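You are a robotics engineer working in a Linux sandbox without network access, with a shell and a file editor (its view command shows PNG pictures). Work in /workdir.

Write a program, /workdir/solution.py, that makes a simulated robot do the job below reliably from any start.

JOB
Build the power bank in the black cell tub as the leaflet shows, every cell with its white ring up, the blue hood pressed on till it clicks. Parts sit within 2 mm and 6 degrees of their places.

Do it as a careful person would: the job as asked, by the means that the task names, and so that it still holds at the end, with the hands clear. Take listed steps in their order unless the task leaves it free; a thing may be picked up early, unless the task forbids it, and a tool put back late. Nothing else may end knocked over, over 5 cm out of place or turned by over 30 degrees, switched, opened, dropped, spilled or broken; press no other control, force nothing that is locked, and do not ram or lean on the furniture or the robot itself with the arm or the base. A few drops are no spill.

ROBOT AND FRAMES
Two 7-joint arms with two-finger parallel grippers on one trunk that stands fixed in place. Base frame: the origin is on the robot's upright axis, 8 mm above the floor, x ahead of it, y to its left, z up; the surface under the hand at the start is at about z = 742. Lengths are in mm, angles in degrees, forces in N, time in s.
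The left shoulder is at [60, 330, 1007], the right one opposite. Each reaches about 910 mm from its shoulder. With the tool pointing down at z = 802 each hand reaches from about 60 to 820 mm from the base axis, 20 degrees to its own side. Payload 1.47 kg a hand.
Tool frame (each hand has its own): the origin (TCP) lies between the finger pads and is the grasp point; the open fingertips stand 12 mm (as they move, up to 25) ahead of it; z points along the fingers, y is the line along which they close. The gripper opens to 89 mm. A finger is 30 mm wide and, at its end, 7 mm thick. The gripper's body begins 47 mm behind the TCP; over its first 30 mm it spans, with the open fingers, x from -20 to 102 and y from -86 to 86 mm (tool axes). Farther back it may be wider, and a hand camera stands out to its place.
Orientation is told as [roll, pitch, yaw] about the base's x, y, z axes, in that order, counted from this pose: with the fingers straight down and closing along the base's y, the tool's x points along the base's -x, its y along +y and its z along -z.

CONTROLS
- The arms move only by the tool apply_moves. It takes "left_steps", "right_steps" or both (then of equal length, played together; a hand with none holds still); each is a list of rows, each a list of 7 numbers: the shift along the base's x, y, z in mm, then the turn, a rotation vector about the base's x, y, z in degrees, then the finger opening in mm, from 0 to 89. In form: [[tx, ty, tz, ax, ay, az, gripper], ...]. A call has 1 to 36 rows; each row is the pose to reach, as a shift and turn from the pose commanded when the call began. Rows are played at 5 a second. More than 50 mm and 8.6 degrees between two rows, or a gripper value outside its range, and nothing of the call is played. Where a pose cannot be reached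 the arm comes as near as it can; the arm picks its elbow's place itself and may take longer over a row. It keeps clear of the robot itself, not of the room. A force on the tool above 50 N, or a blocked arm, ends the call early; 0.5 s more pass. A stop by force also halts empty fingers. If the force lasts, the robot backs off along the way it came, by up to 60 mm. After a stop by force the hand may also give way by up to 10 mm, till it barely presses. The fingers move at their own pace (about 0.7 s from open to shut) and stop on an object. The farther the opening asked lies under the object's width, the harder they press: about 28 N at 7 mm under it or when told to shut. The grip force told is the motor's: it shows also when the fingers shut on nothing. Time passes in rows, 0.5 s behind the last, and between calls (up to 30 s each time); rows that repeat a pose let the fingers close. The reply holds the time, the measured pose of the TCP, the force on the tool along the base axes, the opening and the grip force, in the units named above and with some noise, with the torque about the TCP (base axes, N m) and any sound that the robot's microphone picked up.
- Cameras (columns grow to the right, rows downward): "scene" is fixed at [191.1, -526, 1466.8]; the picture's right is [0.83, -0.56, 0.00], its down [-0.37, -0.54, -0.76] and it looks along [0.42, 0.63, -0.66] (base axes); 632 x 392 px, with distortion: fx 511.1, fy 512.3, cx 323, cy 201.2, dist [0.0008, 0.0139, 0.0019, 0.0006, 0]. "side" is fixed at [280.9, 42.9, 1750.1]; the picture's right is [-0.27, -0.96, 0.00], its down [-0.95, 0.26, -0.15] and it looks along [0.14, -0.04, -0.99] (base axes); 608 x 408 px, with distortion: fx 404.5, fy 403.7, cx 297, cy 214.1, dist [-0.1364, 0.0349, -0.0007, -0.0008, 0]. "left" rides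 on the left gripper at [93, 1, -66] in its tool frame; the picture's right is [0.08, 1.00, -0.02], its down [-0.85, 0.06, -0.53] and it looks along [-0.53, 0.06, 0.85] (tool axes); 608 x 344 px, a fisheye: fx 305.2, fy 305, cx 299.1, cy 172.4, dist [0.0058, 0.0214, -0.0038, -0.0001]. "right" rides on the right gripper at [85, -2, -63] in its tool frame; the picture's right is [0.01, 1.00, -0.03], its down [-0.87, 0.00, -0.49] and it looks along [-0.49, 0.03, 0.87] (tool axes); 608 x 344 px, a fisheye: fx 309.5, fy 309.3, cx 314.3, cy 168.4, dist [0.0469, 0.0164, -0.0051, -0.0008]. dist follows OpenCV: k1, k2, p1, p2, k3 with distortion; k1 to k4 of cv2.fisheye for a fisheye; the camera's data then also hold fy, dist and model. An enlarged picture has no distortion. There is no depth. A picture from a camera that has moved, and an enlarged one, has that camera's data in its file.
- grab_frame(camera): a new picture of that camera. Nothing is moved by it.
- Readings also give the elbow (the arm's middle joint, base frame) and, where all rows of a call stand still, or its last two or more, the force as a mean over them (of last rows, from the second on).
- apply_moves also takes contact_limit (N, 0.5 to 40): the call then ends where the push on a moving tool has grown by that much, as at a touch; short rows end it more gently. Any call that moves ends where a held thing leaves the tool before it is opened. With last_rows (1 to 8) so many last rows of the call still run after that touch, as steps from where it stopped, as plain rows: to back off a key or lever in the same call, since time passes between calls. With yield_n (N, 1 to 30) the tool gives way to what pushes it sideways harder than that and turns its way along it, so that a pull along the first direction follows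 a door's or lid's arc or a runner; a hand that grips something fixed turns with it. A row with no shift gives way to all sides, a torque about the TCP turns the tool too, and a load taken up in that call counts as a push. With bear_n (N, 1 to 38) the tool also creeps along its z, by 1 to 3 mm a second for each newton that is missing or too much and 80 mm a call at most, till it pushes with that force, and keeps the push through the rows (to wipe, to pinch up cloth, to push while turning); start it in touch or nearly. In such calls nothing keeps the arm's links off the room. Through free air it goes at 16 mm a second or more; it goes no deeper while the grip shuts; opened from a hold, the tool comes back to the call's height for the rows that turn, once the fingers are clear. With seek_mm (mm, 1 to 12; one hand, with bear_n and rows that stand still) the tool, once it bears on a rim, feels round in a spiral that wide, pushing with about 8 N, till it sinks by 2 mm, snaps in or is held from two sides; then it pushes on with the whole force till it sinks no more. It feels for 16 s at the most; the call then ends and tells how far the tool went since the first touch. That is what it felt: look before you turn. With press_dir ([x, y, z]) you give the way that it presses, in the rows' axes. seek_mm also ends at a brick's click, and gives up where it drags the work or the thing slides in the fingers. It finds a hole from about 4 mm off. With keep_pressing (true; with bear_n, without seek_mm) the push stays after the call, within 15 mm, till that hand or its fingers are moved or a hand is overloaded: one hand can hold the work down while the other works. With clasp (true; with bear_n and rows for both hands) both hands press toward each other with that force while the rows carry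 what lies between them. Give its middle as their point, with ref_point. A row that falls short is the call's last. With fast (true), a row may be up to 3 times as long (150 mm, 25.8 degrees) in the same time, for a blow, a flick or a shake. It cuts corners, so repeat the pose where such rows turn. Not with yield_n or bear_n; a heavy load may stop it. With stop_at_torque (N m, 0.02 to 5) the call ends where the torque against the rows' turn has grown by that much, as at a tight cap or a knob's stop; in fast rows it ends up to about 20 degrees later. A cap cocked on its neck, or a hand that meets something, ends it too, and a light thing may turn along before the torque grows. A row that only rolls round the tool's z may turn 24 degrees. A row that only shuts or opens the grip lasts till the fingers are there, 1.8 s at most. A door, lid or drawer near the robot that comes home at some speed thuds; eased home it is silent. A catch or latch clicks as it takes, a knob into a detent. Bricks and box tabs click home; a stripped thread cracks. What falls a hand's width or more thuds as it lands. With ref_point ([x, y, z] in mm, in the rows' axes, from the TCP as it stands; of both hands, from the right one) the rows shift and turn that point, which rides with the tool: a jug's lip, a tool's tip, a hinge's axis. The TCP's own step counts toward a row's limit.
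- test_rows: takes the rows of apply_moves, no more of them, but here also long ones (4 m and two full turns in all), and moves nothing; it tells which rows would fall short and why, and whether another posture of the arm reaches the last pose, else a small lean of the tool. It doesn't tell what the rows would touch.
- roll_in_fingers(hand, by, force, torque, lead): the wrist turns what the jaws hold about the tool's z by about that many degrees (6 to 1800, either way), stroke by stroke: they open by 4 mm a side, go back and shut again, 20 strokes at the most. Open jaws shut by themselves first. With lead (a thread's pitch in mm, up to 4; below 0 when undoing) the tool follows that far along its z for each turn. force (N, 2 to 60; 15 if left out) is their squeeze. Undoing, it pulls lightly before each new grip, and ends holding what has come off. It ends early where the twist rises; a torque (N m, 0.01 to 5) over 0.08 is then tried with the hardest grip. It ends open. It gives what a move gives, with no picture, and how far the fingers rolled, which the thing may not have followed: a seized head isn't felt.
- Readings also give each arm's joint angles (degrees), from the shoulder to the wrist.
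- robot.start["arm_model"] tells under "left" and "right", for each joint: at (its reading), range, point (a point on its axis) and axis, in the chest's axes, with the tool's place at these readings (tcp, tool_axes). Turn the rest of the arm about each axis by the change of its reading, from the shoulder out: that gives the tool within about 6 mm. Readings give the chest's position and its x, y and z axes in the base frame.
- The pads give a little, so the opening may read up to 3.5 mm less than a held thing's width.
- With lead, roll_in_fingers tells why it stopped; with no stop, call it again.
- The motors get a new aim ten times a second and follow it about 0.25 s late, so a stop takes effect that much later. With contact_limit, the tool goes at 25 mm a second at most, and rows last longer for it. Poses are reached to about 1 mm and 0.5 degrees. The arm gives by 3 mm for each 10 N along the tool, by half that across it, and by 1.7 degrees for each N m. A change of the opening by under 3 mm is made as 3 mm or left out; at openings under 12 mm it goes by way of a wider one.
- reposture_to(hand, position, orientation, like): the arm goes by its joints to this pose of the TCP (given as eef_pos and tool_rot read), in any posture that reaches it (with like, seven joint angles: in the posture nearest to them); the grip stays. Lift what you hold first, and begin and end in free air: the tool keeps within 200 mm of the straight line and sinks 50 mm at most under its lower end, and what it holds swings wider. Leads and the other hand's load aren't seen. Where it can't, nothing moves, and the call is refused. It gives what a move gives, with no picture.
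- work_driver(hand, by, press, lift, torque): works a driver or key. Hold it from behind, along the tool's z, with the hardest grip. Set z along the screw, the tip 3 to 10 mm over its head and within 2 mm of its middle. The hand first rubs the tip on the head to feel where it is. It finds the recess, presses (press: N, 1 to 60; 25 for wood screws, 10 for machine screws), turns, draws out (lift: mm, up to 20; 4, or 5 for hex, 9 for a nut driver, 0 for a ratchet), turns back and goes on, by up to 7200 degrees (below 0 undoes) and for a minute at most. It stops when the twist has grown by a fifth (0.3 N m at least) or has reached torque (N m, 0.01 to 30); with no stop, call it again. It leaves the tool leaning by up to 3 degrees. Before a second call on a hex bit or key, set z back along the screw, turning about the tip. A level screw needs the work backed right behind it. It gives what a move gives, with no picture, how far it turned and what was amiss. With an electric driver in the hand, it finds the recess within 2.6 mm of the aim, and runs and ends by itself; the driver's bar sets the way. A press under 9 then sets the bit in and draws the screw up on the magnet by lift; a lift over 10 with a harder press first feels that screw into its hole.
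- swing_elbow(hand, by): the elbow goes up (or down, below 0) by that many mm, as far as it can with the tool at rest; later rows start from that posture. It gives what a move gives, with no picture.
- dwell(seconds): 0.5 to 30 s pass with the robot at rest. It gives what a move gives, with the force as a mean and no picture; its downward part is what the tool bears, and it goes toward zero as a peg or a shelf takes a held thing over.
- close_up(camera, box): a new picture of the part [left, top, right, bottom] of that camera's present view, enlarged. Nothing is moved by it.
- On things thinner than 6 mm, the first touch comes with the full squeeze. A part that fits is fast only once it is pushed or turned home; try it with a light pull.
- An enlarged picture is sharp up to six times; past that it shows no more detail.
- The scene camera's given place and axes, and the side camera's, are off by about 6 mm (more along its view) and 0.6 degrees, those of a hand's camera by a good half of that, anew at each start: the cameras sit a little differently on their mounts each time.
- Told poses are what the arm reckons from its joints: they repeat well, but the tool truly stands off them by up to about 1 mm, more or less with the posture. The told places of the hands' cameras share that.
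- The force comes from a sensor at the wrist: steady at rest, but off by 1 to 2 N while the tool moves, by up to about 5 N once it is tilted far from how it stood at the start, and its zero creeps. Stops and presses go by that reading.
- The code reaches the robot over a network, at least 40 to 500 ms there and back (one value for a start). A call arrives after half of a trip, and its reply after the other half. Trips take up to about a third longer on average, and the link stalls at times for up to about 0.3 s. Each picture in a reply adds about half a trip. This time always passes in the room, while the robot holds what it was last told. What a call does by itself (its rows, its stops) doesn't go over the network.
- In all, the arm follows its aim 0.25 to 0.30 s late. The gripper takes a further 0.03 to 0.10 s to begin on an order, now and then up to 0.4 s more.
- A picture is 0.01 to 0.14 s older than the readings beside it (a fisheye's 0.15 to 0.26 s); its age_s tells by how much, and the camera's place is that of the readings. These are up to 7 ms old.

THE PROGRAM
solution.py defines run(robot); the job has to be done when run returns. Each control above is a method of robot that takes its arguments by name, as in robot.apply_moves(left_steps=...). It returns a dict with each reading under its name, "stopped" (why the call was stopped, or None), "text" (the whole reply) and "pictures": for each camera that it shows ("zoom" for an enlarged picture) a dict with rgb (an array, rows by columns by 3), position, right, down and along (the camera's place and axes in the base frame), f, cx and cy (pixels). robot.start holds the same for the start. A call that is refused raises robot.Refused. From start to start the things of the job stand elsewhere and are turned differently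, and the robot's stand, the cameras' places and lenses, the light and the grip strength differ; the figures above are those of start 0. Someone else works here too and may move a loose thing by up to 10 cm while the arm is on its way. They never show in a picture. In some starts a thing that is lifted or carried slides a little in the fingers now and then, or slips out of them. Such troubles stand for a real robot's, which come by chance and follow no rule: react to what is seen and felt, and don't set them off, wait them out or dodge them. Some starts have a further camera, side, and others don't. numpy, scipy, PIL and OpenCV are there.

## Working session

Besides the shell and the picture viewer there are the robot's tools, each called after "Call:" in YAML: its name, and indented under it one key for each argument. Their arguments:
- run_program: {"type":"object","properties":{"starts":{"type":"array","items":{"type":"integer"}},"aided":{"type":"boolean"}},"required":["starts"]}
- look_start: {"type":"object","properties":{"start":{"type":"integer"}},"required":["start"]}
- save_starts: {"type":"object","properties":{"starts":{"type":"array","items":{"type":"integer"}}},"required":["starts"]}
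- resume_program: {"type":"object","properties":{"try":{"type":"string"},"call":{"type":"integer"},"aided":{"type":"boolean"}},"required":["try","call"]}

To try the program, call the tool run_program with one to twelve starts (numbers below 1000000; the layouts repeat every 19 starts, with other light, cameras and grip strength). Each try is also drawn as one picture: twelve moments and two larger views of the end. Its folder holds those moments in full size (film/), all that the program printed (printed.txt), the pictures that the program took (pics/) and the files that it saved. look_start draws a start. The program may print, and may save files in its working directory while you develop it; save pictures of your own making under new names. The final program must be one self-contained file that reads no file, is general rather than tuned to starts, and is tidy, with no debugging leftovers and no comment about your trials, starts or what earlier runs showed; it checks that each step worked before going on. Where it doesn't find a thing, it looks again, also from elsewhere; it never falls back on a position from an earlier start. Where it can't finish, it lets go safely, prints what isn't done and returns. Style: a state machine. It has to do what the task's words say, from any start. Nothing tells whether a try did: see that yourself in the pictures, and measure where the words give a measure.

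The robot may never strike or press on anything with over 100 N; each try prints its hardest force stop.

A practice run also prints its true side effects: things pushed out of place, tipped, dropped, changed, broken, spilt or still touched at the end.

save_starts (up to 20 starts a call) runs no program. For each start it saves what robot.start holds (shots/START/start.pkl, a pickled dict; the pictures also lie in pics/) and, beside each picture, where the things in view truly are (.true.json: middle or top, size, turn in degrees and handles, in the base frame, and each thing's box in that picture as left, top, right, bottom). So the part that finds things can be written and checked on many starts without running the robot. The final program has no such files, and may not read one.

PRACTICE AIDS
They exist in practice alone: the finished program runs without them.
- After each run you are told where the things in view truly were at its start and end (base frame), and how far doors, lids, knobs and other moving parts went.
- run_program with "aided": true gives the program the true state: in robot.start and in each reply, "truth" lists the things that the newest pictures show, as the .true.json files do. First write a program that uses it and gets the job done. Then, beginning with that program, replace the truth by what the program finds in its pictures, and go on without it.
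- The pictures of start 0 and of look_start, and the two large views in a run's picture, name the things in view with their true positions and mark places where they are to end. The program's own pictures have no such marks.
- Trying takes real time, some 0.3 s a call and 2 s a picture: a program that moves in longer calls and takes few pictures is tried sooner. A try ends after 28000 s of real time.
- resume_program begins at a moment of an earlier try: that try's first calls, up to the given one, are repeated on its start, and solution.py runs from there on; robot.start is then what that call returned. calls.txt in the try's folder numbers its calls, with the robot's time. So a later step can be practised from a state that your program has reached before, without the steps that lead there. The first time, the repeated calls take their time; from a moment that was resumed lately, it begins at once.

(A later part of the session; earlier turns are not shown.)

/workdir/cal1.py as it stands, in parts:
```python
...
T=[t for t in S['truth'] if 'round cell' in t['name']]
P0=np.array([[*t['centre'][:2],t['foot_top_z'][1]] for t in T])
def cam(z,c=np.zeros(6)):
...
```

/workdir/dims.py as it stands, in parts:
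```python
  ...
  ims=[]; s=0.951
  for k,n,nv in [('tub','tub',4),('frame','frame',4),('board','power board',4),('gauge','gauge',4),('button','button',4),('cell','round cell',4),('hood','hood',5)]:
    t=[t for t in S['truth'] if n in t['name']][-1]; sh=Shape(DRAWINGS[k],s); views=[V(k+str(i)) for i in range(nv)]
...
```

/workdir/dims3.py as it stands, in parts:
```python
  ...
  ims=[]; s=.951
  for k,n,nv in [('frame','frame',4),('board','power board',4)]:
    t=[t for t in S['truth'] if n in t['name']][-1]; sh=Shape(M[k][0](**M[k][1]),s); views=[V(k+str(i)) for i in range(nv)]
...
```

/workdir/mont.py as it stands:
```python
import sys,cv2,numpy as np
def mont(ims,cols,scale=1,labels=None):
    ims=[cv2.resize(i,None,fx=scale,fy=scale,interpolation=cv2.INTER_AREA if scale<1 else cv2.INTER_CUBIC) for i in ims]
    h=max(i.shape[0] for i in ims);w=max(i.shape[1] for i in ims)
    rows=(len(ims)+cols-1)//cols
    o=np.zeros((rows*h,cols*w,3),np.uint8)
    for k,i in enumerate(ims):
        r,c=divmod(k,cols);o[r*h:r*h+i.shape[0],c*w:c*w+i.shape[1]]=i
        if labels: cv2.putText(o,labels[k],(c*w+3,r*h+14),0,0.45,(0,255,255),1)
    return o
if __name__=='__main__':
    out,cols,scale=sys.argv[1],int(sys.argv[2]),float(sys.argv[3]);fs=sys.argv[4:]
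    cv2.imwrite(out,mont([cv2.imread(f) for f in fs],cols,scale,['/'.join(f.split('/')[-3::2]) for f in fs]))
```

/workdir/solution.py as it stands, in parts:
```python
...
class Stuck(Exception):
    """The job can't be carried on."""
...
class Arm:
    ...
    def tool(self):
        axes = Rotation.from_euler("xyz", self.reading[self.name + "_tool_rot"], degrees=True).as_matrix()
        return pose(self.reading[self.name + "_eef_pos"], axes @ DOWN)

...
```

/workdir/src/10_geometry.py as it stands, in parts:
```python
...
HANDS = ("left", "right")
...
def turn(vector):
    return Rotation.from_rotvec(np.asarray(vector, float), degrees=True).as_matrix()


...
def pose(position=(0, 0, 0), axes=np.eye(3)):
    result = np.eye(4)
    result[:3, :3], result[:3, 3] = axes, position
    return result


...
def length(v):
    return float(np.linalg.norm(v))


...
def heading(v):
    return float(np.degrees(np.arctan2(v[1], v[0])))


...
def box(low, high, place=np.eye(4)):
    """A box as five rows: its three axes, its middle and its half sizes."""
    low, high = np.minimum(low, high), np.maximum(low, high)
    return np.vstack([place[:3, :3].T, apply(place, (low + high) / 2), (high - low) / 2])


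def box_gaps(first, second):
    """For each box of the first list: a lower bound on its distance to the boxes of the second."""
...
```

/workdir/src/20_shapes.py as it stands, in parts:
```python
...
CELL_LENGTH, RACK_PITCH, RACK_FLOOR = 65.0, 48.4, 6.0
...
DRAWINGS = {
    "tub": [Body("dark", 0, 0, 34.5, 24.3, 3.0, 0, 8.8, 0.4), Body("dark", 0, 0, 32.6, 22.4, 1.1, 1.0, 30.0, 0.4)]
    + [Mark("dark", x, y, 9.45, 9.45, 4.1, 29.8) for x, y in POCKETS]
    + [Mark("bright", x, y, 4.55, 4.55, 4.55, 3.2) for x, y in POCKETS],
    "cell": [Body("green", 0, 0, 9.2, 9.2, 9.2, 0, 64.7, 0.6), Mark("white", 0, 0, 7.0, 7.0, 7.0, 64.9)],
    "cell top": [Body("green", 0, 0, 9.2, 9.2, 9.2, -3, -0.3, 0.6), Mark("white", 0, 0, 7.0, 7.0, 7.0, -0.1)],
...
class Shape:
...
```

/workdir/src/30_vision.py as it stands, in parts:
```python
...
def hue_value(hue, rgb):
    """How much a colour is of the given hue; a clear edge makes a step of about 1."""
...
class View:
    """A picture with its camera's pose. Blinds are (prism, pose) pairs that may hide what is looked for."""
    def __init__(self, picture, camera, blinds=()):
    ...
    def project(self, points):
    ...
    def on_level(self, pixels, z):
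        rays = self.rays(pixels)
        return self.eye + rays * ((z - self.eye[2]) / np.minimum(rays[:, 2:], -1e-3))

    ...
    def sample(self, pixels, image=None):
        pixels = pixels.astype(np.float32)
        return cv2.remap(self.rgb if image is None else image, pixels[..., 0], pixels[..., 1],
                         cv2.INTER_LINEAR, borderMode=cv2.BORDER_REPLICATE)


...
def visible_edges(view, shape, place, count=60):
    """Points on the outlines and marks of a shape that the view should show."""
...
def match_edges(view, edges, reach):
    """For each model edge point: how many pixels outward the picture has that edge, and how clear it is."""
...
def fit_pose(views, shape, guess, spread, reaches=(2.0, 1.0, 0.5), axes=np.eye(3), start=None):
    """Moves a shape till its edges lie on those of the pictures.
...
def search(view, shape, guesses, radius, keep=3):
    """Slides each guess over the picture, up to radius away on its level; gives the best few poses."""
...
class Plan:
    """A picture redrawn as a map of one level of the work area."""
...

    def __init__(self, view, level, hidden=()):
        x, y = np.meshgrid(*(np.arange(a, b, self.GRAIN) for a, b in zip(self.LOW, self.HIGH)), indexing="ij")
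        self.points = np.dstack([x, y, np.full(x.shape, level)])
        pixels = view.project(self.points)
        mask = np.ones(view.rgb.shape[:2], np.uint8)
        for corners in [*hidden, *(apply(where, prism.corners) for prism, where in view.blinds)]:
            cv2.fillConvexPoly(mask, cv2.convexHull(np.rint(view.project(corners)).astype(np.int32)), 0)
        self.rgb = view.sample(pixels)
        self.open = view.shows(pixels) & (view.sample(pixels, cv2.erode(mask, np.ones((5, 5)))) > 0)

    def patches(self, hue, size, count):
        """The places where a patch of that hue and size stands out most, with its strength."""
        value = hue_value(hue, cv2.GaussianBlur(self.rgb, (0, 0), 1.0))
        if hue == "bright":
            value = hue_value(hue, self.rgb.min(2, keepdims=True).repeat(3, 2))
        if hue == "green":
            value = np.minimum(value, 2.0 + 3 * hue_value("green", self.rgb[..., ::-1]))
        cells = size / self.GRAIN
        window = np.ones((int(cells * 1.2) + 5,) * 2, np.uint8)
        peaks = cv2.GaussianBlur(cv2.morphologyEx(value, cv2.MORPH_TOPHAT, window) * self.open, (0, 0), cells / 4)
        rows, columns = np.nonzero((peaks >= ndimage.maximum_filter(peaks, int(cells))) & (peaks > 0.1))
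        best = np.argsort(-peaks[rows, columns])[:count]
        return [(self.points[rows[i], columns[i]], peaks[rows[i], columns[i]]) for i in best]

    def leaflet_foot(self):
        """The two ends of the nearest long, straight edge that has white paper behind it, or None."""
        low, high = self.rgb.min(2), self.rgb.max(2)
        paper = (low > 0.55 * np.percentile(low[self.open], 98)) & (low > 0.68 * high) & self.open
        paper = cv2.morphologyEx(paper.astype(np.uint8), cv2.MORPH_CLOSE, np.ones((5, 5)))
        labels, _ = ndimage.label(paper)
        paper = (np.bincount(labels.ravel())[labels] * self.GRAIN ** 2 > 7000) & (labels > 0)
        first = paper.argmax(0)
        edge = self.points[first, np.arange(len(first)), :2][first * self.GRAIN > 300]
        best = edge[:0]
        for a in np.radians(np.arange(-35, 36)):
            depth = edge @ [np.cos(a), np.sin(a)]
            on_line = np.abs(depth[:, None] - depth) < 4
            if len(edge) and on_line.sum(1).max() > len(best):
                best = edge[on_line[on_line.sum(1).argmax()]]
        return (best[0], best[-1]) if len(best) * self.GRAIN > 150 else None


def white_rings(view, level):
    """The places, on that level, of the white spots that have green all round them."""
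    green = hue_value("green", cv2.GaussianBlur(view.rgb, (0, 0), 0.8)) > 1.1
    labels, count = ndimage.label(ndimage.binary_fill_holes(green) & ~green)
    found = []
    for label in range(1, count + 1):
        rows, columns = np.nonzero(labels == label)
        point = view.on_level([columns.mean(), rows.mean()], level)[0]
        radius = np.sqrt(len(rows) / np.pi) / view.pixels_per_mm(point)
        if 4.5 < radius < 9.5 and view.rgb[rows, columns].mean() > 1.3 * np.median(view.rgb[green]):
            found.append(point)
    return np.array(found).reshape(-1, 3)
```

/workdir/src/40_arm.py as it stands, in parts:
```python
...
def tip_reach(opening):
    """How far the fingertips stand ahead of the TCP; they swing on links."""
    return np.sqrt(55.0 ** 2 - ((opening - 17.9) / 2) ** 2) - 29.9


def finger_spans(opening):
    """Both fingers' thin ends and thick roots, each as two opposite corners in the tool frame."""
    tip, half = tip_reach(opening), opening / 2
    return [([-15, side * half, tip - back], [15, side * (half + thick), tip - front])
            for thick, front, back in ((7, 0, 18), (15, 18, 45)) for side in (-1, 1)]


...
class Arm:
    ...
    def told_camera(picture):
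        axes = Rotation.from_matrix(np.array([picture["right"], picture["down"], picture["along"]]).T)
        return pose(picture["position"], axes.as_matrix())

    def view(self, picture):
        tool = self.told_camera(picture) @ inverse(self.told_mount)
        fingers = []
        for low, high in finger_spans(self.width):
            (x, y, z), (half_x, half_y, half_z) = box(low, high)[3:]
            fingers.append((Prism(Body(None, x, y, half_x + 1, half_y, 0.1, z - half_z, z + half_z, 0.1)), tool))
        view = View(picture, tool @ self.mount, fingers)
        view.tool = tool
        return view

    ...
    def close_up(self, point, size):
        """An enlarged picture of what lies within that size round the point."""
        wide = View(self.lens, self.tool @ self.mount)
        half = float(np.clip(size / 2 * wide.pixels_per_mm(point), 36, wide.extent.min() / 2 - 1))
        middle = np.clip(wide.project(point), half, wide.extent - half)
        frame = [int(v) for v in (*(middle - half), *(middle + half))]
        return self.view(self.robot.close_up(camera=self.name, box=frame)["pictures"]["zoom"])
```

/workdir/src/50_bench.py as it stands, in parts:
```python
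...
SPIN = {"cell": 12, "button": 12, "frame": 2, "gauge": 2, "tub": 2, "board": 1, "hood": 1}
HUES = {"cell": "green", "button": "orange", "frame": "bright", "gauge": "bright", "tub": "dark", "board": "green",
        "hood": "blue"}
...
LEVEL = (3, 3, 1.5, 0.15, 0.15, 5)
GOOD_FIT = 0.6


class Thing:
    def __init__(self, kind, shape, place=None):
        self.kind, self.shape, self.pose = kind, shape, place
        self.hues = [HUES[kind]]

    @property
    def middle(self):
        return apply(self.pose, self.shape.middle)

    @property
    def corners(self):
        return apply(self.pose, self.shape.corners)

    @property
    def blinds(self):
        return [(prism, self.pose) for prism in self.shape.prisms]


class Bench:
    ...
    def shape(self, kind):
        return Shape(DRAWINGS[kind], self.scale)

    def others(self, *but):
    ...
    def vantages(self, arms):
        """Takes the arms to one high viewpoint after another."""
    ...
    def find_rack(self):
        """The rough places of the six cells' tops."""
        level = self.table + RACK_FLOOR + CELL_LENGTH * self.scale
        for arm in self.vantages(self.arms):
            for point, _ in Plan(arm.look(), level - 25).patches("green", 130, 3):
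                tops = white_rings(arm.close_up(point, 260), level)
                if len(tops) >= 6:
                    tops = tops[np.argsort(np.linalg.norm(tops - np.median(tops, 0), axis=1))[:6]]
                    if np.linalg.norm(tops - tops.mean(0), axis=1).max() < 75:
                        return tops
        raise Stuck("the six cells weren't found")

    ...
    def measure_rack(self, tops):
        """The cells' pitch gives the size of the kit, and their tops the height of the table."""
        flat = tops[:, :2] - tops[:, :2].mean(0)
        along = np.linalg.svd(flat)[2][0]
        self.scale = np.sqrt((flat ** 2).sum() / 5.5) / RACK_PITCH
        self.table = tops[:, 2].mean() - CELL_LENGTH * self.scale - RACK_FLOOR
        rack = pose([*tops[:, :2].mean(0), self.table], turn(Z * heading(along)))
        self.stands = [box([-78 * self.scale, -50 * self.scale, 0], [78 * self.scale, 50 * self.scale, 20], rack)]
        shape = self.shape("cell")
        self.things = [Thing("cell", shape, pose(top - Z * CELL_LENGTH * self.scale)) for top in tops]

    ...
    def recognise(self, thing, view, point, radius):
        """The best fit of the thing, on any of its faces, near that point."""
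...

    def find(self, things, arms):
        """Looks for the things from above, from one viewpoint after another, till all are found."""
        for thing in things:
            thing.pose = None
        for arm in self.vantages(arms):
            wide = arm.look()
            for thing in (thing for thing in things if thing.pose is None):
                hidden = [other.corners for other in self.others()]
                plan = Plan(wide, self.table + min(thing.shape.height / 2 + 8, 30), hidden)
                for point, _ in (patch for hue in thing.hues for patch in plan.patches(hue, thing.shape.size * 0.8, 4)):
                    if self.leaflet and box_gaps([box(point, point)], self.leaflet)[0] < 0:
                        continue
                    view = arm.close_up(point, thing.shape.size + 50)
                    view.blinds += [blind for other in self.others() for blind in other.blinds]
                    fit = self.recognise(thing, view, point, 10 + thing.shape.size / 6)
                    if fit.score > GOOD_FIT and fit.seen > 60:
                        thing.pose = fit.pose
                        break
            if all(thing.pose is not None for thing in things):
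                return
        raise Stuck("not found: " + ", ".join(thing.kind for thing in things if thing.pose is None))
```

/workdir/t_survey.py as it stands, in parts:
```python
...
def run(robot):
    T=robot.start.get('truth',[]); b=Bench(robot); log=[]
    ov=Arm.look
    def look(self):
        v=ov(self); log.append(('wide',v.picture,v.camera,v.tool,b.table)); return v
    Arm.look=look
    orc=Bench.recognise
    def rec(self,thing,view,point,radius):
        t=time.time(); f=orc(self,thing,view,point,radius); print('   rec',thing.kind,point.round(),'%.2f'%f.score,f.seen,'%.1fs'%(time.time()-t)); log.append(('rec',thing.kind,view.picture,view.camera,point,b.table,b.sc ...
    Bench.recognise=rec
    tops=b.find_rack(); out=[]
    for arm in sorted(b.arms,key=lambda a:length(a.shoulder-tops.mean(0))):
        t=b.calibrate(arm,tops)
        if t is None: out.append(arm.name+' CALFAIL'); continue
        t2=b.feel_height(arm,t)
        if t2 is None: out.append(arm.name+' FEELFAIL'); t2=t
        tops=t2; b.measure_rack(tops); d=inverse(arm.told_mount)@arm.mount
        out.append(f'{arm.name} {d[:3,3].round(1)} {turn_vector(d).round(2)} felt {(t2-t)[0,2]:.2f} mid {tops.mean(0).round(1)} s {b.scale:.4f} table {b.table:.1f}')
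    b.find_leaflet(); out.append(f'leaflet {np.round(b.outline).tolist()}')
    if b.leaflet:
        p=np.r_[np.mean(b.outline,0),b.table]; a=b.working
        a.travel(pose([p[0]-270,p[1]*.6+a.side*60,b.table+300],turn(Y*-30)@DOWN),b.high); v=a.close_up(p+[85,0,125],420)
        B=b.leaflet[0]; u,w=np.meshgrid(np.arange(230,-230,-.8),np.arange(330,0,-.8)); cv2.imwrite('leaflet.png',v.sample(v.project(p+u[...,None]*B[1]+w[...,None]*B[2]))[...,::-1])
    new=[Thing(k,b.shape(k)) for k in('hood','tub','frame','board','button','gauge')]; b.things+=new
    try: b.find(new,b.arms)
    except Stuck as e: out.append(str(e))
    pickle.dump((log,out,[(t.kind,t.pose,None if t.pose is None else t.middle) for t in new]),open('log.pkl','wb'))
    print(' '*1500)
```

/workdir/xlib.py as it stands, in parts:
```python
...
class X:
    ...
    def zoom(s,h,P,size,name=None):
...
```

View /tmp/m.png

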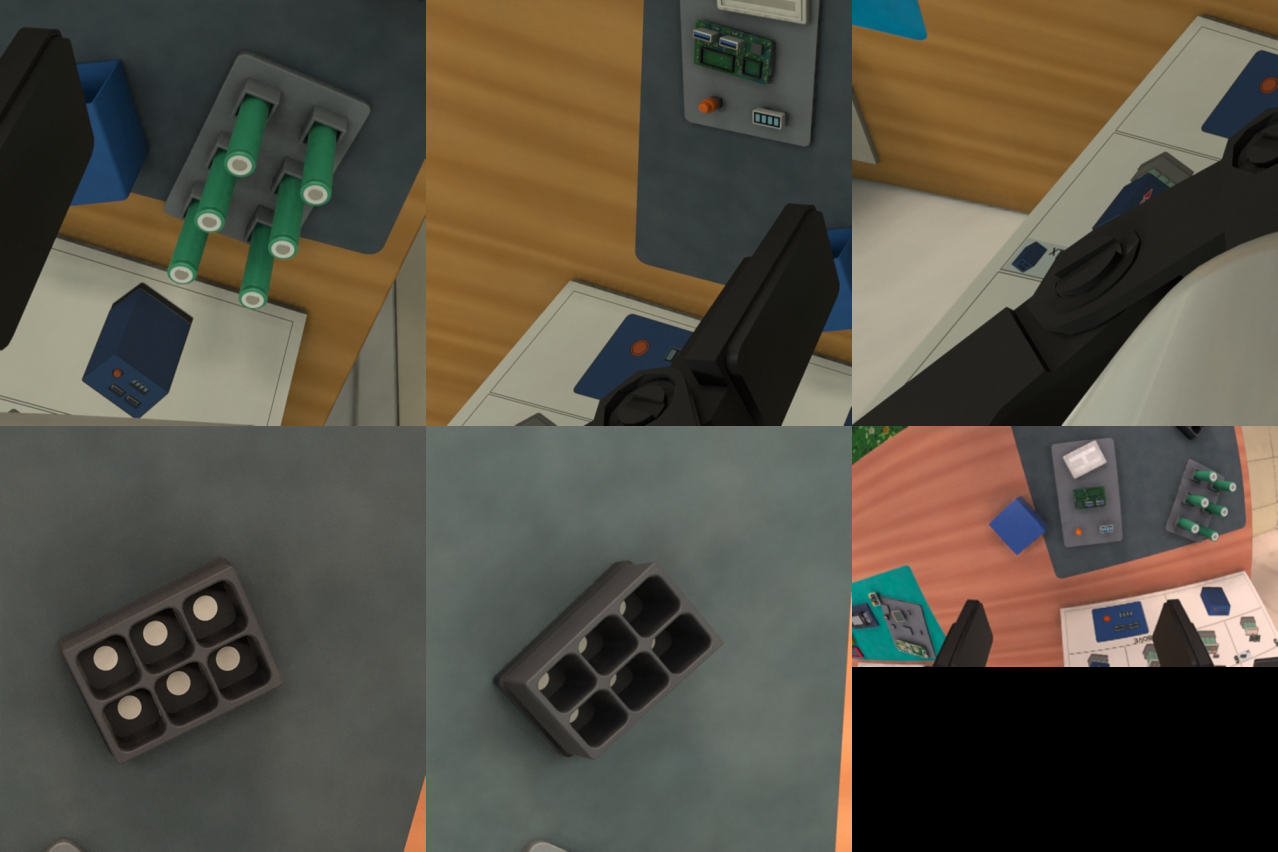

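```bash
cd /workdir; python3 - <<'E'
s=open('src/30_vision.py').read()
s=s[:s.index('def white_rings')]+'''def white_rings(view, middle, half=130, grain=0.6):
    """The white rings with a green rim on the level of that middle, the clearest first."""
    x, y = np.meshgrid(*[np.arange(-half, half, grain)] * 2)
    points = middle + np.dstack([x, y, 0 * x])
    rgb = cv2.GaussianBlur(view.sample(view.project(points)), (0, 0), 0.7)
    red, green = np.log(rgb[..., 0] + 8), hue_value("green", rgb)
    merit = np.zeros(red.shape)
    ways = [np.array([np.sin(a), np.cos(a)]) / grain for a in np.linspace(0, 2 * np.pi, 16, endpoint=False)]
    for radius in (5.6, 6.2, 6.8, 7.4, 8.0):
        total = 0
        for way in ways:
            inner, outer = (np.rint(way * (radius + off)).astype(int) for off in (-1.2, 1.0))
            step = np.minimum(3 * (np.roll(red, inner, (0, 1)) - np.roll(red, outer, (0, 1))),
                              2 * (np.roll(green, outer, (0, 1)) - np.roll(green, inner, (0, 1))))
            total = total + np.clip(step, -1, 1) / len(ways)
        merit = np.maximum(merit, total)
    smooth = cv2.GaussianBlur(merit, (0, 0), 1.0)
    peaks = (smooth >= ndimage.maximum_filter(smooth, int(20 / grain))) & (merit > 0.75)
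    return points[peaks][np.argsort(-smooth[peaks])]
'''
open('src/30_vision.py','w').write(s)
s=open('src/50_bench.py').read()
s=s.replace('''                tops = white_rings(arm.close_up(point, 260), level)
                if len(tops) >= 6:
                    tops = tops[np.argsort(np.linalg.norm(tops - np.median(tops, 0), axis=1))[:6]]
                    if np.linalg.norm(tops - tops.mean(0), axis=1).max() < 75:
                        return tops
''','''                view = arm.close_up(point, 260)
                tops = white_rings(view, view.on_level(view.project(point), level)[0])[:6]
                if len(tops) == 6 and np.linalg.norm(tops - tops.mean(0), axis=1).max() < 75:
                    return tops
''')
open('src/50_bench.py','w').write(s)
E
cat > off.py <<'E'
import sys,pickle,time,glob,json
for _f in sorted(glob.glob('/workdir/src/*.py')): exec(compile(open(_f).read(),_f,'exec'))
from mont import mont
np.set_printoptions(suppress=True,linewidth=170,precision=2)
def pic(f):
    d=json.load(open(f[:-4]+'.json')); d={k:np.array(v) if isinstance(v,list) else v for k,v in d.items()}; d['rgb']=cv2.imread(f)[...,::-1]; return d
def told(f): p=pic(f); return View(p,Arm.told_camera(p))
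def draw(v,sh,P,gam=.8,im=None):
    if im is None: im=(255*(np.clip(v.rgb[...,::-1],0,255)/255)**gam).astype(np.uint8).copy()
    if P is None: return im
    e=visible_edges(v,sh,P)
    if len(e.points)==0: return im
    g,c=match_edges(v,e,4)
    for p,gg,k in zip(e.pixels,g,c): cv2.circle(im,tuple(int(t) for t in np.rint(p*16)),22,(0,255,0) if k>.2 and abs(gg)<2 else (0,0,255),-1,cv2.LINE_AA,4)
    return im
def show(ims,cols=3,sc=.7,labels=None): cv2.imwrite('/tmp/m.png',mont(ims,cols,sc,labels))
E
python3 - <<'E'
from off import *
v=told('runs/007_start4/pics/007_zoom.png'); print(white_rings(v,np.array([666,63,813.])))
F=sorted(glob.glob('runs/007_start7/pics/*zoom.png')); print([f[-12:-9] for f in F[:22]])
v=told(F[0]); tops=white_rings(v,np.array([522,98,813.])); print(tops)
ring=Shape(DRAWINGS['cell top'],1.); ims=[]
for f in F[1:14]:
    v=told(f); im=None; o=[]
    for top in tops:
        for g in search(v,ring,[pose(top)],22,1):
            fit=fit_pose([v],ring,g,(9,9,9,.1,.1,.1)); o.append(round(fit.score,2)); im=draw(v,ring,fit.pose,im=im)
    print(o,len(white_rings(v,tops.mean(0)))); ims.append(draw(v,ring,None,im=im))
show(ims[1:7])
E
```

```text
[[629.   48.2 813. ]
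 [641.6  98.  813. ]
 [678.8  35.6 813. ]
 [691.4  85.4 813. ]
 [741.2  72.8 813. ]
 [728.6  23.  813. ]]
['007', '008', '009', '017', '018', '019', '023', '024', '025', '033', '034', '035', '039', '041', '042', '050', '051', '052', '056', '060', '064', '068']
[[516.8  80.2 813. ]
 [556.4  56.2 813. ]
 [579.8  96.4 813. ]]
[] 0
[0.82, 0.73, 0.62] 6
[] 0
[] 0
[0.57, 0.53, 0.34] 5
[] 0
[] 0
[] 0
[] 0
[] 0
[] 0
[] 0
[] 0
```

```bash
cd /workdir; python3 - <<'E'
from off import *
F=sorted(glob.glob('runs/007_start7/pics/*zoom.png')); print([f[-12:-9] for f in F[18:40]])
tops=white_rings(told(F[18]),np.array([522,98,813.])); print(tops)
ring=Shape(DRAWINGS['cell top'],1.); ims=[]
for f in F[19:28]:
    v=told(f); im=None; o=[]
    for top in tops:
        for g in search(v,ring,[pose(top)],22,1):
            fit=fit_pose([v],ring,g,(9,9,9,.1,.1,.1)); o.append(round(fit.score,2)); im=draw(v,ring,fit.pose,im=im)
    print(o,len(white_rings(v,tops.mean(0)))); ims.append(draw(v,ring,None,im=im))
show([cv2.imread(F[0])]+ims[1:3],3,.8)
E
```

```text
['056', '060', '064', '068', '071', '075', '078', '082', '085', '089', '099', '104', '105', '106', '107', '108', '109', '110', '111', '112', '113', '114']
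[]
[] 0
[] 0
[] 0
[] 0
[] 0
[] 0
[] 0
[] 0
[] 0<stdin>:10: RuntimeWarning: Mean of empty slice.
numpy/_core/_methods.py:136: RuntimeWarning: invalid value encountered in divide
  ret = um.true_divide(
```

View /tmp/m.png

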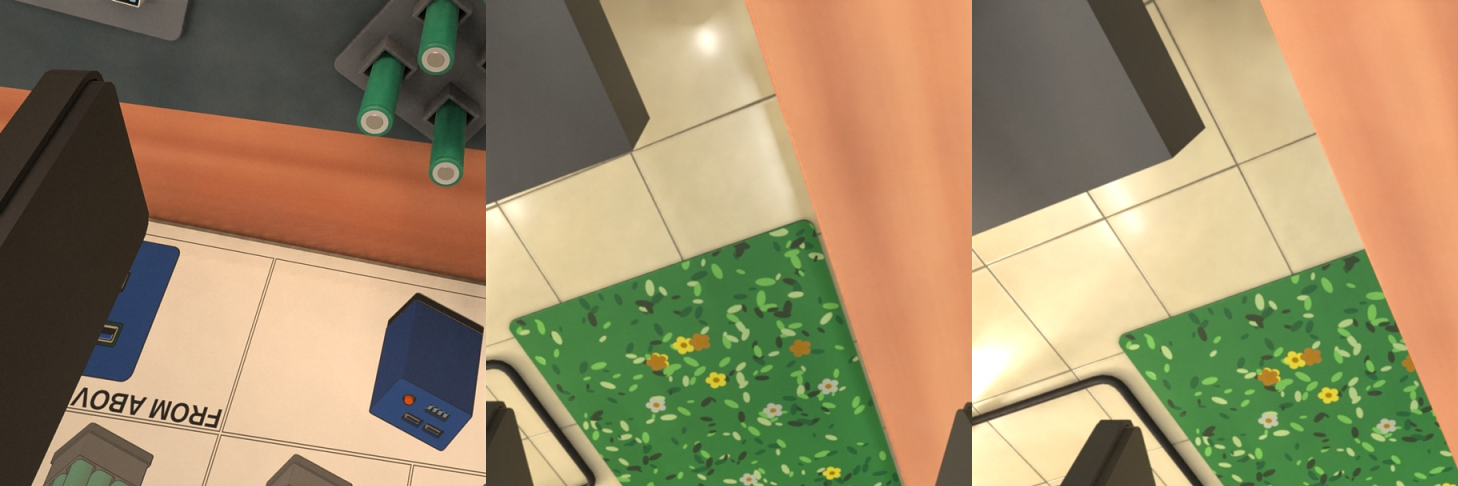

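```bash
cd /workdir; python3 - <<'E'
s=open('src/30_vision.py').read()
a=s.index('    def patches'); b=s.index('    def leaflet_foot')
s=s[:a]+'''    def patches(self, hue, size, count):
        """The places where a patch of that hue and size stands out most."""
        rgb = cv2.GaussianBlur(self.rgb, (0, 0), 0.8)
        if hue == "bright":
            value = np.log(rgb[..., 1:].min(2) + 8)
        elif hue == "dark":
            value = -np.log(cv2.erode(rgb, np.ones((5, 5))).max(2) + 8)
        elif hue == "green":
            value = np.clip(hue_value(hue, rgb), 1.0, 2.2) * np.clip(1 + 3 * hue_value(hue, rgb[..., ::-1]), 0, 1)
            value = np.maximum(value, 1.0)
        else:
            value = np.maximum(hue_value(hue, rgb), 1.3)
        cells = size / self.GRAIN
        window = np.ones((int(min(cells, 60) * 1.2) + 5,) * 2, np.uint8)
        peaks = cv2.morphologyEx(value, cv2.MORPH_TOPHAT, window) * self.open
        peaks = cv2.GaussianBlur(peaks, (0, 0), cells / 4, borderType=cv2.BORDER_CONSTANT)
        rows, columns = np.nonzero((peaks >= ndimage.maximum_filter(peaks, int(cells))) & (peaks > 0.03))
        return [self.points[rows[i], columns[i]] for i in np.argsort(-peaks[rows, columns])[:count]]

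'''+s[b:]
s=s.replace('''    def __init__(self, view, level, hidden=()):''','''    def __init__(self, view, level, hidden=(), walls=()):''')
s=s.replace('''np.ones((5, 5)))) > 0)
''','''np.ones((5, 5)))) > 0)
        for wall in walls:
            self.open &= (self.points - wall[3]) @ wall[0] < -wall[4, 0] - 3
''')
open('src/30_vision.py','w').write(s)
s=open('src/50_bench.py').read()
s=s.replace('for point, _ in','for point in').replace('30), hidden)','30), hidden, self.leaflet)')
s=s.replace('''                    if self.leaflet and box_gaps([box(point, point)], self.leaflet)[0] < 0:
                        continue
''','')
s=s.replace('''if len(tops) == 6 and np.linalg.norm(tops - tops.mean(0), axis=1).max() < 75:''','''if len(tops) == 6 and rack_grid(tops)[2] < 6:''')
s=s.replace('''        flat = tops[:, :2] - tops[:, :2].mean(0)
        along = np.linalg.svd(flat)[2][0]
        self.scale = np.sqrt((flat ** 2).sum() / 5.5) / RACK_PITCH
''','''        along, pitch, _ = rack_grid(tops)
        self.scale = pitch / RACK_PITCH
''')
s=s.replace('''class Thing:''','''def rack_grid(tops):
    """The long direction and the pitch of a grid of three by two points, and how far they stray from it."""
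    flat = tops[:, :2] - tops[:, :2].mean(0)
    axes = np.linalg.svd(flat)[2]
    pitch = np.sqrt((flat ** 2).sum() / 5.5)
    grid = pitch * np.array(list(itertools.product((-1, 0, 1), (-0.5, 0.5))))
    return axes[0], pitch, np.linalg.norm(grid[:, None] - flat @ axes.T, axis=2).min(1).max()


class Thing:''')
open('src/50_bench.py','w').write(s)
s=open('src/40_arm.py').read()
s=s.replace('''        for low, high in finger_spans(self.width):
''','''        links = [([-15, side * self.width / 2, -60], [15, side * (self.width / 2 + 35), tip_reach(self.width) - 42])
                 for side in (-1, 1)]
        for low, high in finger_spans(self.width) + links:
''')
open('src/40_arm.py','w').write(s)
E
cat > t_prop.py <<'E'
from off import *
class Rb: pass
for st in range(19):
    r=Rb(); r.start=pickle.load(open(f'shots/{st}/start.pkl','rb')); T={}
    for f in glob.glob(f'shots/{st}/pics/*.true.json'):
        for t in json.load(open(f))['things']: T[(t['name'],tuple(t['centre']))]=t
    T=list(T.values()); o=[]
    tb=[t for t in T if 'tub' in t['name']][0]['foot_top_z'][0]
    def cor(t):
        R=turn(Z*t['yaw'])@turn(X*t['tilt']); return np.array(list(itertools.product((-.5,.5),repeat=3)))*t['size']@R.T+t['centre']
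    for h in HANDS:
        a=Arm(r,h); v=a.view(a.lens); o.append('|')
        ft=Plan(v,tb).leaflet_foot(); L=[t for t in T if 'leaflet' in t['name']]; W=[]
        if ft is not None:
            axes = turn(Z * (heading(ft[1] - ft[0]) - 90)) @ turn(Y * 34); W=[box([0,-300,-100],[250,300,350],pose([*np.mean(ft,0),tb],axes))]
        if L:
            n=turn(Z*L[0]['yaw'])[:2,:2]; o.append('L'+('None' if ft is None else str(((np.array(ft)-L[0]['centre'][:2])@n+[0,L[0]['size'][1]/2]).round().astype(int).tolist()).replace(' ','')))
        else: o.append('L?' if ft is None else 'L')
        hid=[]
        for k,n in [('rack','rack'),('hood','hood'),('tub','tub'),('frame','frame'),('board','power board'),('button','button'),('gauge','gauge')]:
            t=[t for t in T if n in t['name']][0]; c=np.array(t['centre'])
            if k=='rack': P=Plan(v,788).patches('green',130,6); c[2]+=40
            else: sh=Shape(DRAWINGS[k],1); P=Plan(v,tb+min(sh.height/2+8,30),hid,W).patches(HUES[k],sh.size*.8,6)
            hid+=[cor(u) for u in T if (n if k!='rack' else 'round cell') in u['name']]
            pl=Plan(v,c[2]); i,j=((c[:2]-pl.LOW)/1.5).astype(int)
            if not pl.open[i,j]: o.append('-'); continue
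            d=[length((p-c)[:2]) for p in P]; i=int(np.argmin(d)) if d else -1
            o.append(f'{k[:2]}{i}:{d[i]:.0f}' if d else k[:2]+'X')
    print(st,*o)
E
python3 t_prop.py
```

```text
0 | L ra0:28 - tu0:9 - bo0:10 bu0:4 ga0:57 | L ra0:9 ho0:16 tu0:16 fr0:2 bo0:8 bu0:4 ga5:112
1 | L ra2:13 - tu0:4 fr0:11 bo2:9 bu0:5 ga5:196 | L ra1:10 ho0:25 tu0:2 fr0:9 bo1:4 bu0:6 ga1:202
2 | L[[212,11],[-197,5]] ra1:9 ho1:9 - fr1:5 bo1:5 bu0:7 ga5:221 | L[[204,8],[-197,5]] ra0:14 ho1:7 - - bo0:2 bu0:4 ga5:49
3 | L[[208,-4],[-195,4]] ra0:256 ho0:23 tu0:10 fr1:11 bo0:7 bu0:9 ga4:68 | L[[206,4],[-264,-11]] ra0:10 ho0:30 tu0:4 fr2:19 bo0:10 bu0:1 ga3:57
4 | L[[226,10],[-172,6]] ra0:8 ho0:19 tu0:7 fr0:3 bo0:11 bu0:2 ga5:29 | L[[225,8],[-53,8]] - ho0:24 tu0:3 fr0:7 bo0:12 bu0:5 ga4:57
5 | L[[51,5],[-215,6]] ra0:30 ho0:16 tu0:9 fr0:11 bo0:5 bu0:9 ga3:25 | L[[217,7],[-234,12]] - ho1:10 tu0:1 - bo0:8 bu0:3 ga4:57
6 | L ra1:5 ho0:18 tu0:7 fr0:5 bo1:4 bu0:4 ga3:224 | L ra0:14 ho0:33 tu0:6 fr0:3 bo0:8 bu0:4 ga5:8
7 | L[[223,12],[-214,9]] ra0:6 ho0:11 tu0:1 fr1:3 bo0:4 bu0:5 ga5:7 | L[[215,10],[-227,19]] ra0:12 ho0:4 tu0:3 fr0:2 bo0:4 bu0:3 ga3:59
8 | L[[222,19],[-201,19]] ra0:25 ho0:1 tu0:4 - bo0:10 bu0:17 ga4:14 | L[[196,15],[-219,17]] - ho0:8 tu0:7 fr0:10 bo0:16 bu0:8 ga4:71
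9 | L ra1:8 ho0:13 tu0:3 fr0:5 bo3:11 bu0:5 ga4:37 | L? ra0:8 ho0:10 tu2:6 fr1:2 bo0:5 bu1:7 ga5:13
10 | L[[197,3],[-195,1]] ra0:13 - tu0:23 - bo0:4 bu0:4 ga4:28 | L[[195,14],[-212,15]] ra0:7 ho1:10 tu0:14 fr1:107 bo0:9 bu0:4 ga5:84
11 | L ra1:31 ho0:36 tu0:16 fr0:12 bo2:16 bu0:9 ga3:65 | L ra1:10 ho0:20 tu0:2 fr0:6 bo1:8 bu0:3 ga1:217
12 | L ra0:7 ho0:8 tu0:3 fr0:9 bo0:5 bu0:10 ga5:22 | L ra1:14 - tu0:6 fr0:3 bo2:10 bu0:2 ga3:194
13 | L[[233,9],[-320,5]] ra0:10 - tu0:1 - bo0:9 bu0:9 ga4:25 | L[[224,5],[-218,1]] ra0:12 - tu0:3 - bo0:11 bu0:4 ga5:70
14 | L[[213,5],[-472,-14]] ra0:10 ho0:3 tu0:8 fr0:20 bo0:7 bu0:3 ga4:44 | L[[210,0],[-490,2]] ra0:11 ho0:13 tu0:8 fr0:28 bo0:3 bu0:6 ga4:93
15 | L ra1:24 ho0:10 tu0:3 fr0:4 bo1:13 bu0:15 ga5:25 | L? ra0:21 ho0:8 tu0:6 fr1:3 bo1:13 bu0:8 ga1:184
16 | L[[210,12],[-120,11]] ra0:10 ho0:18 tu0:3 fr0:8 bo0:7 bu0:5 ga4:28 | L[[205,1],[-555,4]] ra0:14 ho0:23 tu0:5 - bo0:9 bu0:2 ga5:42
17 | L[[222,10],[-202,9]] ra1:12 ho0:18 tu0:0 fr0:3 bo1:3 bu0:4 ga4:5 | L[[219,9],[-627,-7]] ra0:10 ho0:30 tu0:2 fr1:9 bo0:8 bu0:2 ga4:3
18 | L? ra0:4 ho0:31 tu0:6 fr2:17 bo0:7 bu0:10 ga3:23 | L ra0:12 ho0:13 tu0:6 - bo0:9 bu0:5 ga3:69
```

```bash
cd /workdir; python3 - <<'E'
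s=open('src/30_vision.py').read()
s=s.replace('''    def patches(self, hue, size, count):
        """The places where a patch of that hue and size stands out most."""
        rgb = cv2.GaussianBlur(self.rgb, (0, 0), 0.8)
        if hue == "bright":''','''    def patches(self, hue, size, count, near):
        """The places where a patch of that hue and size stands out most; those near the given point count more."""
        rgb = cv2.GaussianBlur(self.rgb, (0, 0), 0.8)
        if hue == "striped":
            value = 8 * np.sqrt(np.abs(cv2.cornerMinEigenVal(np.log(self.rgb[..., 2] + 20), 9)))
        elif hue == "bright":''')
s=s.replace('''        return [self.points[rows[i], columns[i]] for i in np.argsort(-peaks[rows, columns])[:count]]''','''        points = self.points[rows, columns]
        merit = peaks[rows, columns] / (1 + (np.linalg.norm((points - near)[:, :2], axis=1) / 250) ** 2)
        return points[np.argsort(-merit)[:count]]''')
open('src/30_vision.py','w').write(s)
s=open('src/50_bench.py').read()
s=s.replace('"gauge": "bright"','"gauge": "striped"').replace('.patches("green", 130, 3)','.patches("green", 130, 3, arm.tool[:3, 3])')
a=s.index('    def find(self')
s=s[:a]+'''    def spot(self, thing, arm, wide, near):
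        """Tries the likeliest patches of a wide picture; gives the thing's pose, or None."""
        hidden = [other.corners for other in self.others(thing)]
        plan = Plan(wide, self.table + min(thing.shape.height / 2 + 8, 30), hidden, self.leaflet)
        radius = 9 + thing.shape.size / 4
        patches = [plan.patches(hue, min(thing.shape.size * 0.8, 75), 4, near) for hue in thing.hues]
        for point in (point for rank in itertools.zip_longest(*patches) for point in rank if point is not None):
            view = arm.close_up(point, thing.shape.size + 2 * radius)
            view.blinds += [blind for other in self.others(thing) for blind in other.blinds]
            fit = self.recognise(thing, view, point, radius)
            if fit.score > SURE_FIT.get(thing.kind, GOOD_FIT) and fit.seen > 60:
                return fit.pose
        return None

    def find(self, things, arms, near):
        """Looks for the things from above, from one viewpoint after another, till all are found."""
        for thing in things:
            thing.pose = None
        for arm in self.vantages(arms):
            wide = arm.look()
            for thing in (thing for thing in things if thing.pose is None):
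                thing.pose = self.spot(thing, arm, wide, near)
                near = near if thing.pose is None else (near + thing.middle) / 2
            if all(thing.pose is not None for thing in things):
                return
        raise Stuck("not found: " + ", ".join(thing.kind for thing in things if thing.pose is None))
'''
s=s.replace('GOOD_FIT = 0.6','GOOD_FIT, SURE_FIT = 0.6, {"gauge": 0.8, "button": 0.85, "hood": 0.7}')
open('src/50_bench.py','w').write(s)
E
sed -i "s/patches('green',130,6)/patches('green',130,6,a.tool[:3,3])/; s/sh.size\*.8,6)/sh.size*.8,6,np.mean([x.mean(0) for x in hid[-3:]],0))/" t_prop.py
python3 t_prop.py | grep -o "ga[0-9]*:[0-9]*" | tr '\n' ' '
sed -i "s/b.find(new,b.arms)/b.find(new,b.arms,tops.mean(0))/" t_survey.py
cat src/[1-5]*.py t_survey.py > solution.py
cat > ev_survey.py <<'E'
from off import *
for d in sorted(glob.glob(f'runs/{sys.argv[1]}_*')):
    st=int(d.split('start')[1])%19
    try: l,o,th=pickle.load(open(d+'/log.pkl','rb'))
    except Exception as e: print(d,e); continue
    T={}
    for f in glob.glob(f'shots/{st}/pics/*.true.json'):
        for t in json.load(open(f))['things']: T[t['name'].split()[-1]]=t
    print(d,T['tub']['foot_top_z'][0],'recs',sum(e[0]=='rec' for e in l)); print('  '+'\n  '.join(x for x in o if 'leaflet' not in x))
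    print('  ',*[f"{k[:2]}{'None' if m is None else (m-T[k]['centre']).round().astype(int).tolist()}".replace(' ','') for k,p,m in th])
    print('  ',*[x.split()[1][:2]+x.split()[-3] for x in open(d+'/printed.txt') if 'rec ' in x])
E
```

```text
ga0:11 ga0:7 ga0:3 ga0:8 ga2:7 ga0:7 ga1:8 ga0:2 ga0:9 ga0:8 ga0:3 ga0:5 ga3:4 ga1:7 ga0:3 ga0:7 ga0:6 ga0:10 ga0:10 ga0:8 ga0:7 ga0:4 ga3:8 ga1:8 ga0:12 ga1:2 ga0:6 ga0:2 ga1:12 ga1:5 ga1:3 ga3:12 ga1:9 ga0:0 ga0:7 ga0:5 ga0:5 ga0:9 
```

Call:
run_program:
  starts: [4,7,13,18]
  aided: true

```text
start 4: the program ran to its end; ended at 101 s after 82 calls; force stops 0; side effects: none; picture: runs/008_start4/film.png
truly, at the start (base frame, mm): black cell tub middle [467.0, 130.0, 774.0], turned 158.0 degrees; green round cell middle [625.0, 99.0, 798.0], turned 140.0 degrees; green round cell middle [613.0, 51.0, 798.0], turned -107.0 degrees; green round cell middle [672.0, 87.0, 798.0], turned -163.0 degrees; green round cell middle [660.0, 39.0, 798.0], turned 33.0 degrees; green round cell middle [720.0, 75.0, 798.0], turned -162.0 degrees; green round cell middle [708.0, 27.0, 798.0], turned -32.0 degrees; white contact frame middle [403.0, -127.0, 769.0], turned 92.0 degrees; power board middle [459.0, -148.0, 777.0], turned 85.0 degrees; charge gauge middle [507.0, -118.0, 775.0], turned -91.0 degrees; orange push button middle [506.0, -166.0, 777.0], turned 65.0 degrees; blue hood middle [654.0, -63.0, 784.0], turned 110.0 degrees; grey board rest middle [452.0, -140.0, 765.0], turned -91.0 degrees; grey cell rack middle [666.0, 63.0, 769.0], turned -104.0 degrees; leaflet middle [867.0, -115.0, 898.0], turned -101.0 degrees
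truly, at the end (base frame, mm): black cell tub middle [467.0, 130.0, 774.0], turned 158.0 degrees; green round cell middle [625.0, 99.0, 798.0], turned 140.0 degrees; green round cell middle [613.0, 51.0, 798.0], turned -107.0 degrees; green round cell middle [672.0, 87.0, 798.0], turned -163.0 degrees; green round cell middle [660.0, 39.0, 798.0], turned 33.0 degrees; green round cell middle [720.0, 75.0, 798.0], turned -162.0 degrees; green round cell middle [708.0, 27.0, 798.0], turned -32.0 degrees; white contact frame middle [403.0, -127.0, 769.0], turned 92.0 degrees; power board middle [459.0, -148.0, 777.0], turned 85.0 degrees; charge gauge middle [507.0, -118.0, 775.0], turned -91.0 degrees; orange push button middle [506.0, -166.0, 777.0], turned 65.0 degrees; blue hood middle [654.0, -63.0, 784.0], turned 110.0 degrees; grey board rest middle [452.0, -140.0, 765.0], turned -91.0 degrees; grey cell rack middle [666.0, 63.0, 769.0], turned -104.0 degrees
[ WARN:0@63.777] global loadsave.cpp:1063 imwrite_ Unsupported depth image for selected encoder is fallbacked to CV_8U.
   rec hood [638. -38. 789.] 0.86 102 0.5s
   rec tub [472. 128. 783.] 0.81 479 0.1s
   rec frame [572. 234. 772.] 0.31 340 0.1s
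   rec frame [312.  58. 772.] 0.32 381 0.1s
   rec frame [ 404. -126.  772.] 0.94 386 0.1s
   rec board [ 466. -144.  773.] 0.93 492 0.3s
   rec button [ 510. -168.  774.] 0.99 73 0.2s
   rec gauge [289.  40. 771.] 0.50 140 0.3s
   rec gauge [ 289. -285.  771.] 0.83 109 0.3s

start 7: the program ran to its end; ended at 115 s after 88 calls; force stops 0; side effects: none; picture: runs/008_start7/film.png
truly, at the start (base frame, mm): black cell tub middle [369.0, 118.0, 769.0], turned 128.0 degrees; green round cell middle [495.0, 140.0, 791.0], turned 87.0 degrees; green round cell middle [472.0, 101.0, 791.0], turned -77.0 degrees; green round cell middle [534.0, 117.0, 791.0], turned 45.0 degrees; green round cell middle [511.0, 78.0, 791.0], turned -150.0 degrees; green round cell middle [572.0, 94.0, 791.0], turned 173.0 degrees; green round cell middle [549.0, 55.0, 791.0], turned 168.0 degrees; white contact frame middle [407.0, -93.0, 764.0], turned -76.0 degrees; power board middle [471.0, -101.0, 772.0], turned -97.0 degrees; charge gauge middle [528.0, -84.0, 770.0], turned -97.0 degrees; orange push button middle [523.0, -132.0, 773.0], turned -130.0 degrees; blue hood middle [485.0, -226.0, 777.0], turned -64.0 degrees; grey board rest middle [464.0, -100.0, 761.0], turned -97.0 degrees; grey cell rack middle [522.0, 98.0, 764.0], turned -121.0 degrees; leaflet middle [784.0, 1.0, 889.0], turned -94.0 degrees
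truly, at the end (base frame, mm): black cell tub middle [369.0, 118.0, 769.0], turned 128.0 degrees; green round cell middle [495.0, 140.0, 791.0], turned 87.0 degrees; green round cell middle [472.0, 101.0, 791.0], turned -77.0 degrees; green round cell middle [534.0, 117.0, 791.0], turned 45.0 degrees; green round cell middle [511.0, 78.0, 791.0], turned -150.0 degrees; green round cell middle [572.0, 94.0, 791.0], turned 173.0 degrees; green round cell middle [549.0, 55.0, 791.0], turned 168.0 degrees; white contact frame middle [407.0, -93.0, 764.0], turned -76.0 degrees; power board middle [471.0, -101.0, 772.0], turned -97.0 degrees; charge gauge middle [528.0, -84.0, 770.0], turned -97.0 degrees; orange push button middle [523.0, -132.0, 773.0], turned -130.0 degrees; blue hood middle [485.0, -226.0, 777.0], turned -64.0 degrees; grey board rest middle [464.0, -100.0, 761.0], turned -97.0 degrees; grey cell rack middle [522.0, 98.0, 764.0], turned -121.0 degrees
[ WARN:0@75.275] global loadsave.cpp:1063 imwrite_ Unsupported depth image for selected encoder is fallbacked to CV_8U.
   rec hood [ 486. -225.  785.] 0.93 168 0.6s
   rec tub [367. 118. 777.] 0.80 503 0.2s
   rec frame [404. -93. 767.] 0.95 368 0.1s
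   rec board [ 464. -100.  768.] 0.96 473 0.3s
   rec button [ 523. -134.  768.] 1.00 72 0.1s
   rec gauge [529. -90. 766.] 1.00 384 0.3s

start 13: the program ran to its end; ended at 141 s after 127 calls; force stops 0; side effects: none; picture: runs/008_start13/film.png
truly, at the start (base frame, mm): black cell tub middle [375.0, 46.0, 774.0], turned 134.0 degrees; green round cell middle [458.0, 243.0, 796.0], turned -86.0 degrees; green round cell middle [455.0, 198.0, 796.0], turned 27.0 degrees; green round cell middle [503.0, 240.0, 796.0], turned 13.0 degrees; green round cell middle [500.0, 195.0, 796.0], turned 128.0 degrees; green round cell middle [548.0, 237.0, 796.0], turned 178.0 degrees; green round cell middle [544.0, 192.0, 796.0], turned 167.0 degrees; white contact frame middle [323.0, -160.0, 770.0], turned 122.0 degrees; power board middle [374.0, -111.0, 779.0], turned 73.0 degrees; charge gauge middle [398.0, -64.0, 777.0], turned -56.0 degrees; orange push button middle [426.0, -105.0, 779.0], turned -8.0 degrees; blue hood middle [287.0, 155.0, 782.0], turned 71.0 degrees; grey board rest middle [361.0, -117.0, 767.0], turned -56.0 degrees; grey cell rack middle [501.0, 217.0, 769.0], turned -94.0 degrees; leaflet middle [747.0, 73.0, 900.0], turned -97.0 degrees
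truly, at the end (base frame, mm): black cell tub middle [375.0, 46.0, 774.0], turned 134.0 degrees; green round cell middle [458.0, 243.0, 796.0], turned -86.0 degrees; green round cell middle [455.0, 198.0, 796.0], turned 27.0 degrees; green round cell middle [503.0, 240.0, 796.0], turned 13.0 degrees; green round cell middle [500.0, 195.0, 796.0], turned 128.0 degrees; green round cell middle [548.0, 237.0, 796.0], turned 178.0 degrees; green round cell middle [544.0, 192.0, 796.0], turned 167.0 degrees; white contact frame middle [323.0, -160.0, 770.0], turned 122.0 degrees; power board middle [374.0, -111.0, 779.0], turned 73.0 degrees; charge gauge middle [398.0, -64.0, 777.0], turned -56.0 degrees; orange push button middle [426.0, -105.0, 779.0], turned -8.0 degrees; blue hood middle [287.0, 155.0, 782.0], turned 71.0 degrees; grey board rest middle [361.0, -117.0, 767.0], turned -56.0 degrees; grey cell rack middle [501.0, 217.0, 769.0], turned -94.0 degrees
acked to CV_8U.
   rec hood [294. 162. 790.] 0.95 205 0.6s
   rec tub [373.  50. 782.] 0.75 530 0.2s
   rec frame [ 319. -159.  772.] 0.54 374 0.1s
   rec frame [388. -58. 772.] 0.26 370 0.1s
   rec frame [638.  30. 772.] 0.32 305 0.1s
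   rec frame [631. -24. 772.] 0.26 358 0.1s
   rec board [ 378. -117.  773.] 0.96 477 0.2s
   rec button [ 426. -106.  773.] 0.97 80 0.1s
   rec gauge [402. -69. 771.] 1.00 439 0.2s
   rec frame [ 320. -162.  772.] 0.54 390 0.2s
   rec frame [336. -84. 772.] 0.29 373 0.2s
   rec frame [421. -84. 772.] 0.26 336 0.2s
   rec frame [628. -42. 772.] 0.21 361 0.2s
   rec frame [426. -76. 772.] 0.21 371 0.2s
   rec frame [625. -88. 772.] 0.29 393 0.2s
   rec frame [632. -14. 772.] 0.35 377 0.2s
   rec frame [660. 202. 772.] 0.12 356 0.2s
   rec frame [ 330. -168.  772.] 0.24 376 0.2s
   rec frame [427. -92. 772.] 0.14 279 0.2s
   rec frame [368. -63. 772.] 0.25 330 0.2s
   rec frame [625. -94. 772.] 0.23 365 0.2s
   rec frame [ 320. -160.  772.] 0.95 362 0.2s

start 18: the program crashed; ended at 63 s after 54 calls; force stops 0; side effects: none; picture: runs/008_start18/film.png
truly, at the start (base frame, mm): black cell tub middle [651.0, 132.0, 756.0], turned -61.0 degrees; green round cell middle [375.0, 93.0, 778.0], turned -105.0 degrees; green round cell middle [406.0, 60.0, 778.0], turned -55.0 degrees; green round cell middle [408.0, 123.0, 778.0], turned -106.0 degrees; green round cell middle [438.0, 91.0, 778.0], turned -62.0 degrees; green round cell middle [436.0, 130.0, 778.0], turned -134.0 degrees; green round cell middle [470.0, 121.0, 778.0], turned 179.0 degrees; white contact frame middle [401.0, -197.0, 753.0], turned -99.0 degrees; power board middle [455.0, -183.0, 761.0], turned 80.0 degrees; charge gauge middle [511.0, -140.0, 759.0], turned -81.0 degrees; orange push button middle [518.0, -187.0, 762.0], turned -105.0 degrees; blue hood middle [666.0, 13.0, 765.0], turned -115.0 degrees; grey board rest middle [455.0, -172.0, 749.0], turned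 -81.0 degrees; grey cell rack middle [423.0, 107.0, 751.0], turned -47.0 degrees
truly, at the end (base frame, mm): black cell tub middle [651.0, 132.0, 756.0], turned -61.0 degrees; green round cell middle [375.0, 93.0, 778.0], turned -105.0 degrees; green round cell middle [406.0, 60.0, 778.0], turned -55.0 degrees; green round cell middle [408.0, 123.0, 778.0], turned -106.0 degrees; green round cell middle [438.0, 91.0, 778.0], turned -62.0 degrees; green round cell middle [436.0, 130.0, 778.0], turned -134.0 degrees; green round cell middle [470.0, 121.0, 778.0], turned 179.0 degrees; white contact frame middle [401.0, -197.0, 753.0], turned -99.0 degrees; power board middle [455.0, -183.0, 761.0], turned 80.0 degrees; charge gauge middle [511.0, -140.0, 759.0], turned -81.0 degrees; orange push button middle [518.0, -187.0, 762.0], turned -105.0 degrees; blue hood middle [666.0, 13.0, 765.0], turned -115.0 degrees; grey cell rack middle [423.0, 107.0, 751.0], turned -47.0 degrees
Traceback (most recent call last):
  File "solution.py", line 917, in run
    tops=b.find_rack(); out=[]
  File "solution.py", line 778, in find_rack
    raise Stuck("the six cells weren't found")
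<run_path>.Stuck: the six cells weren't found
```

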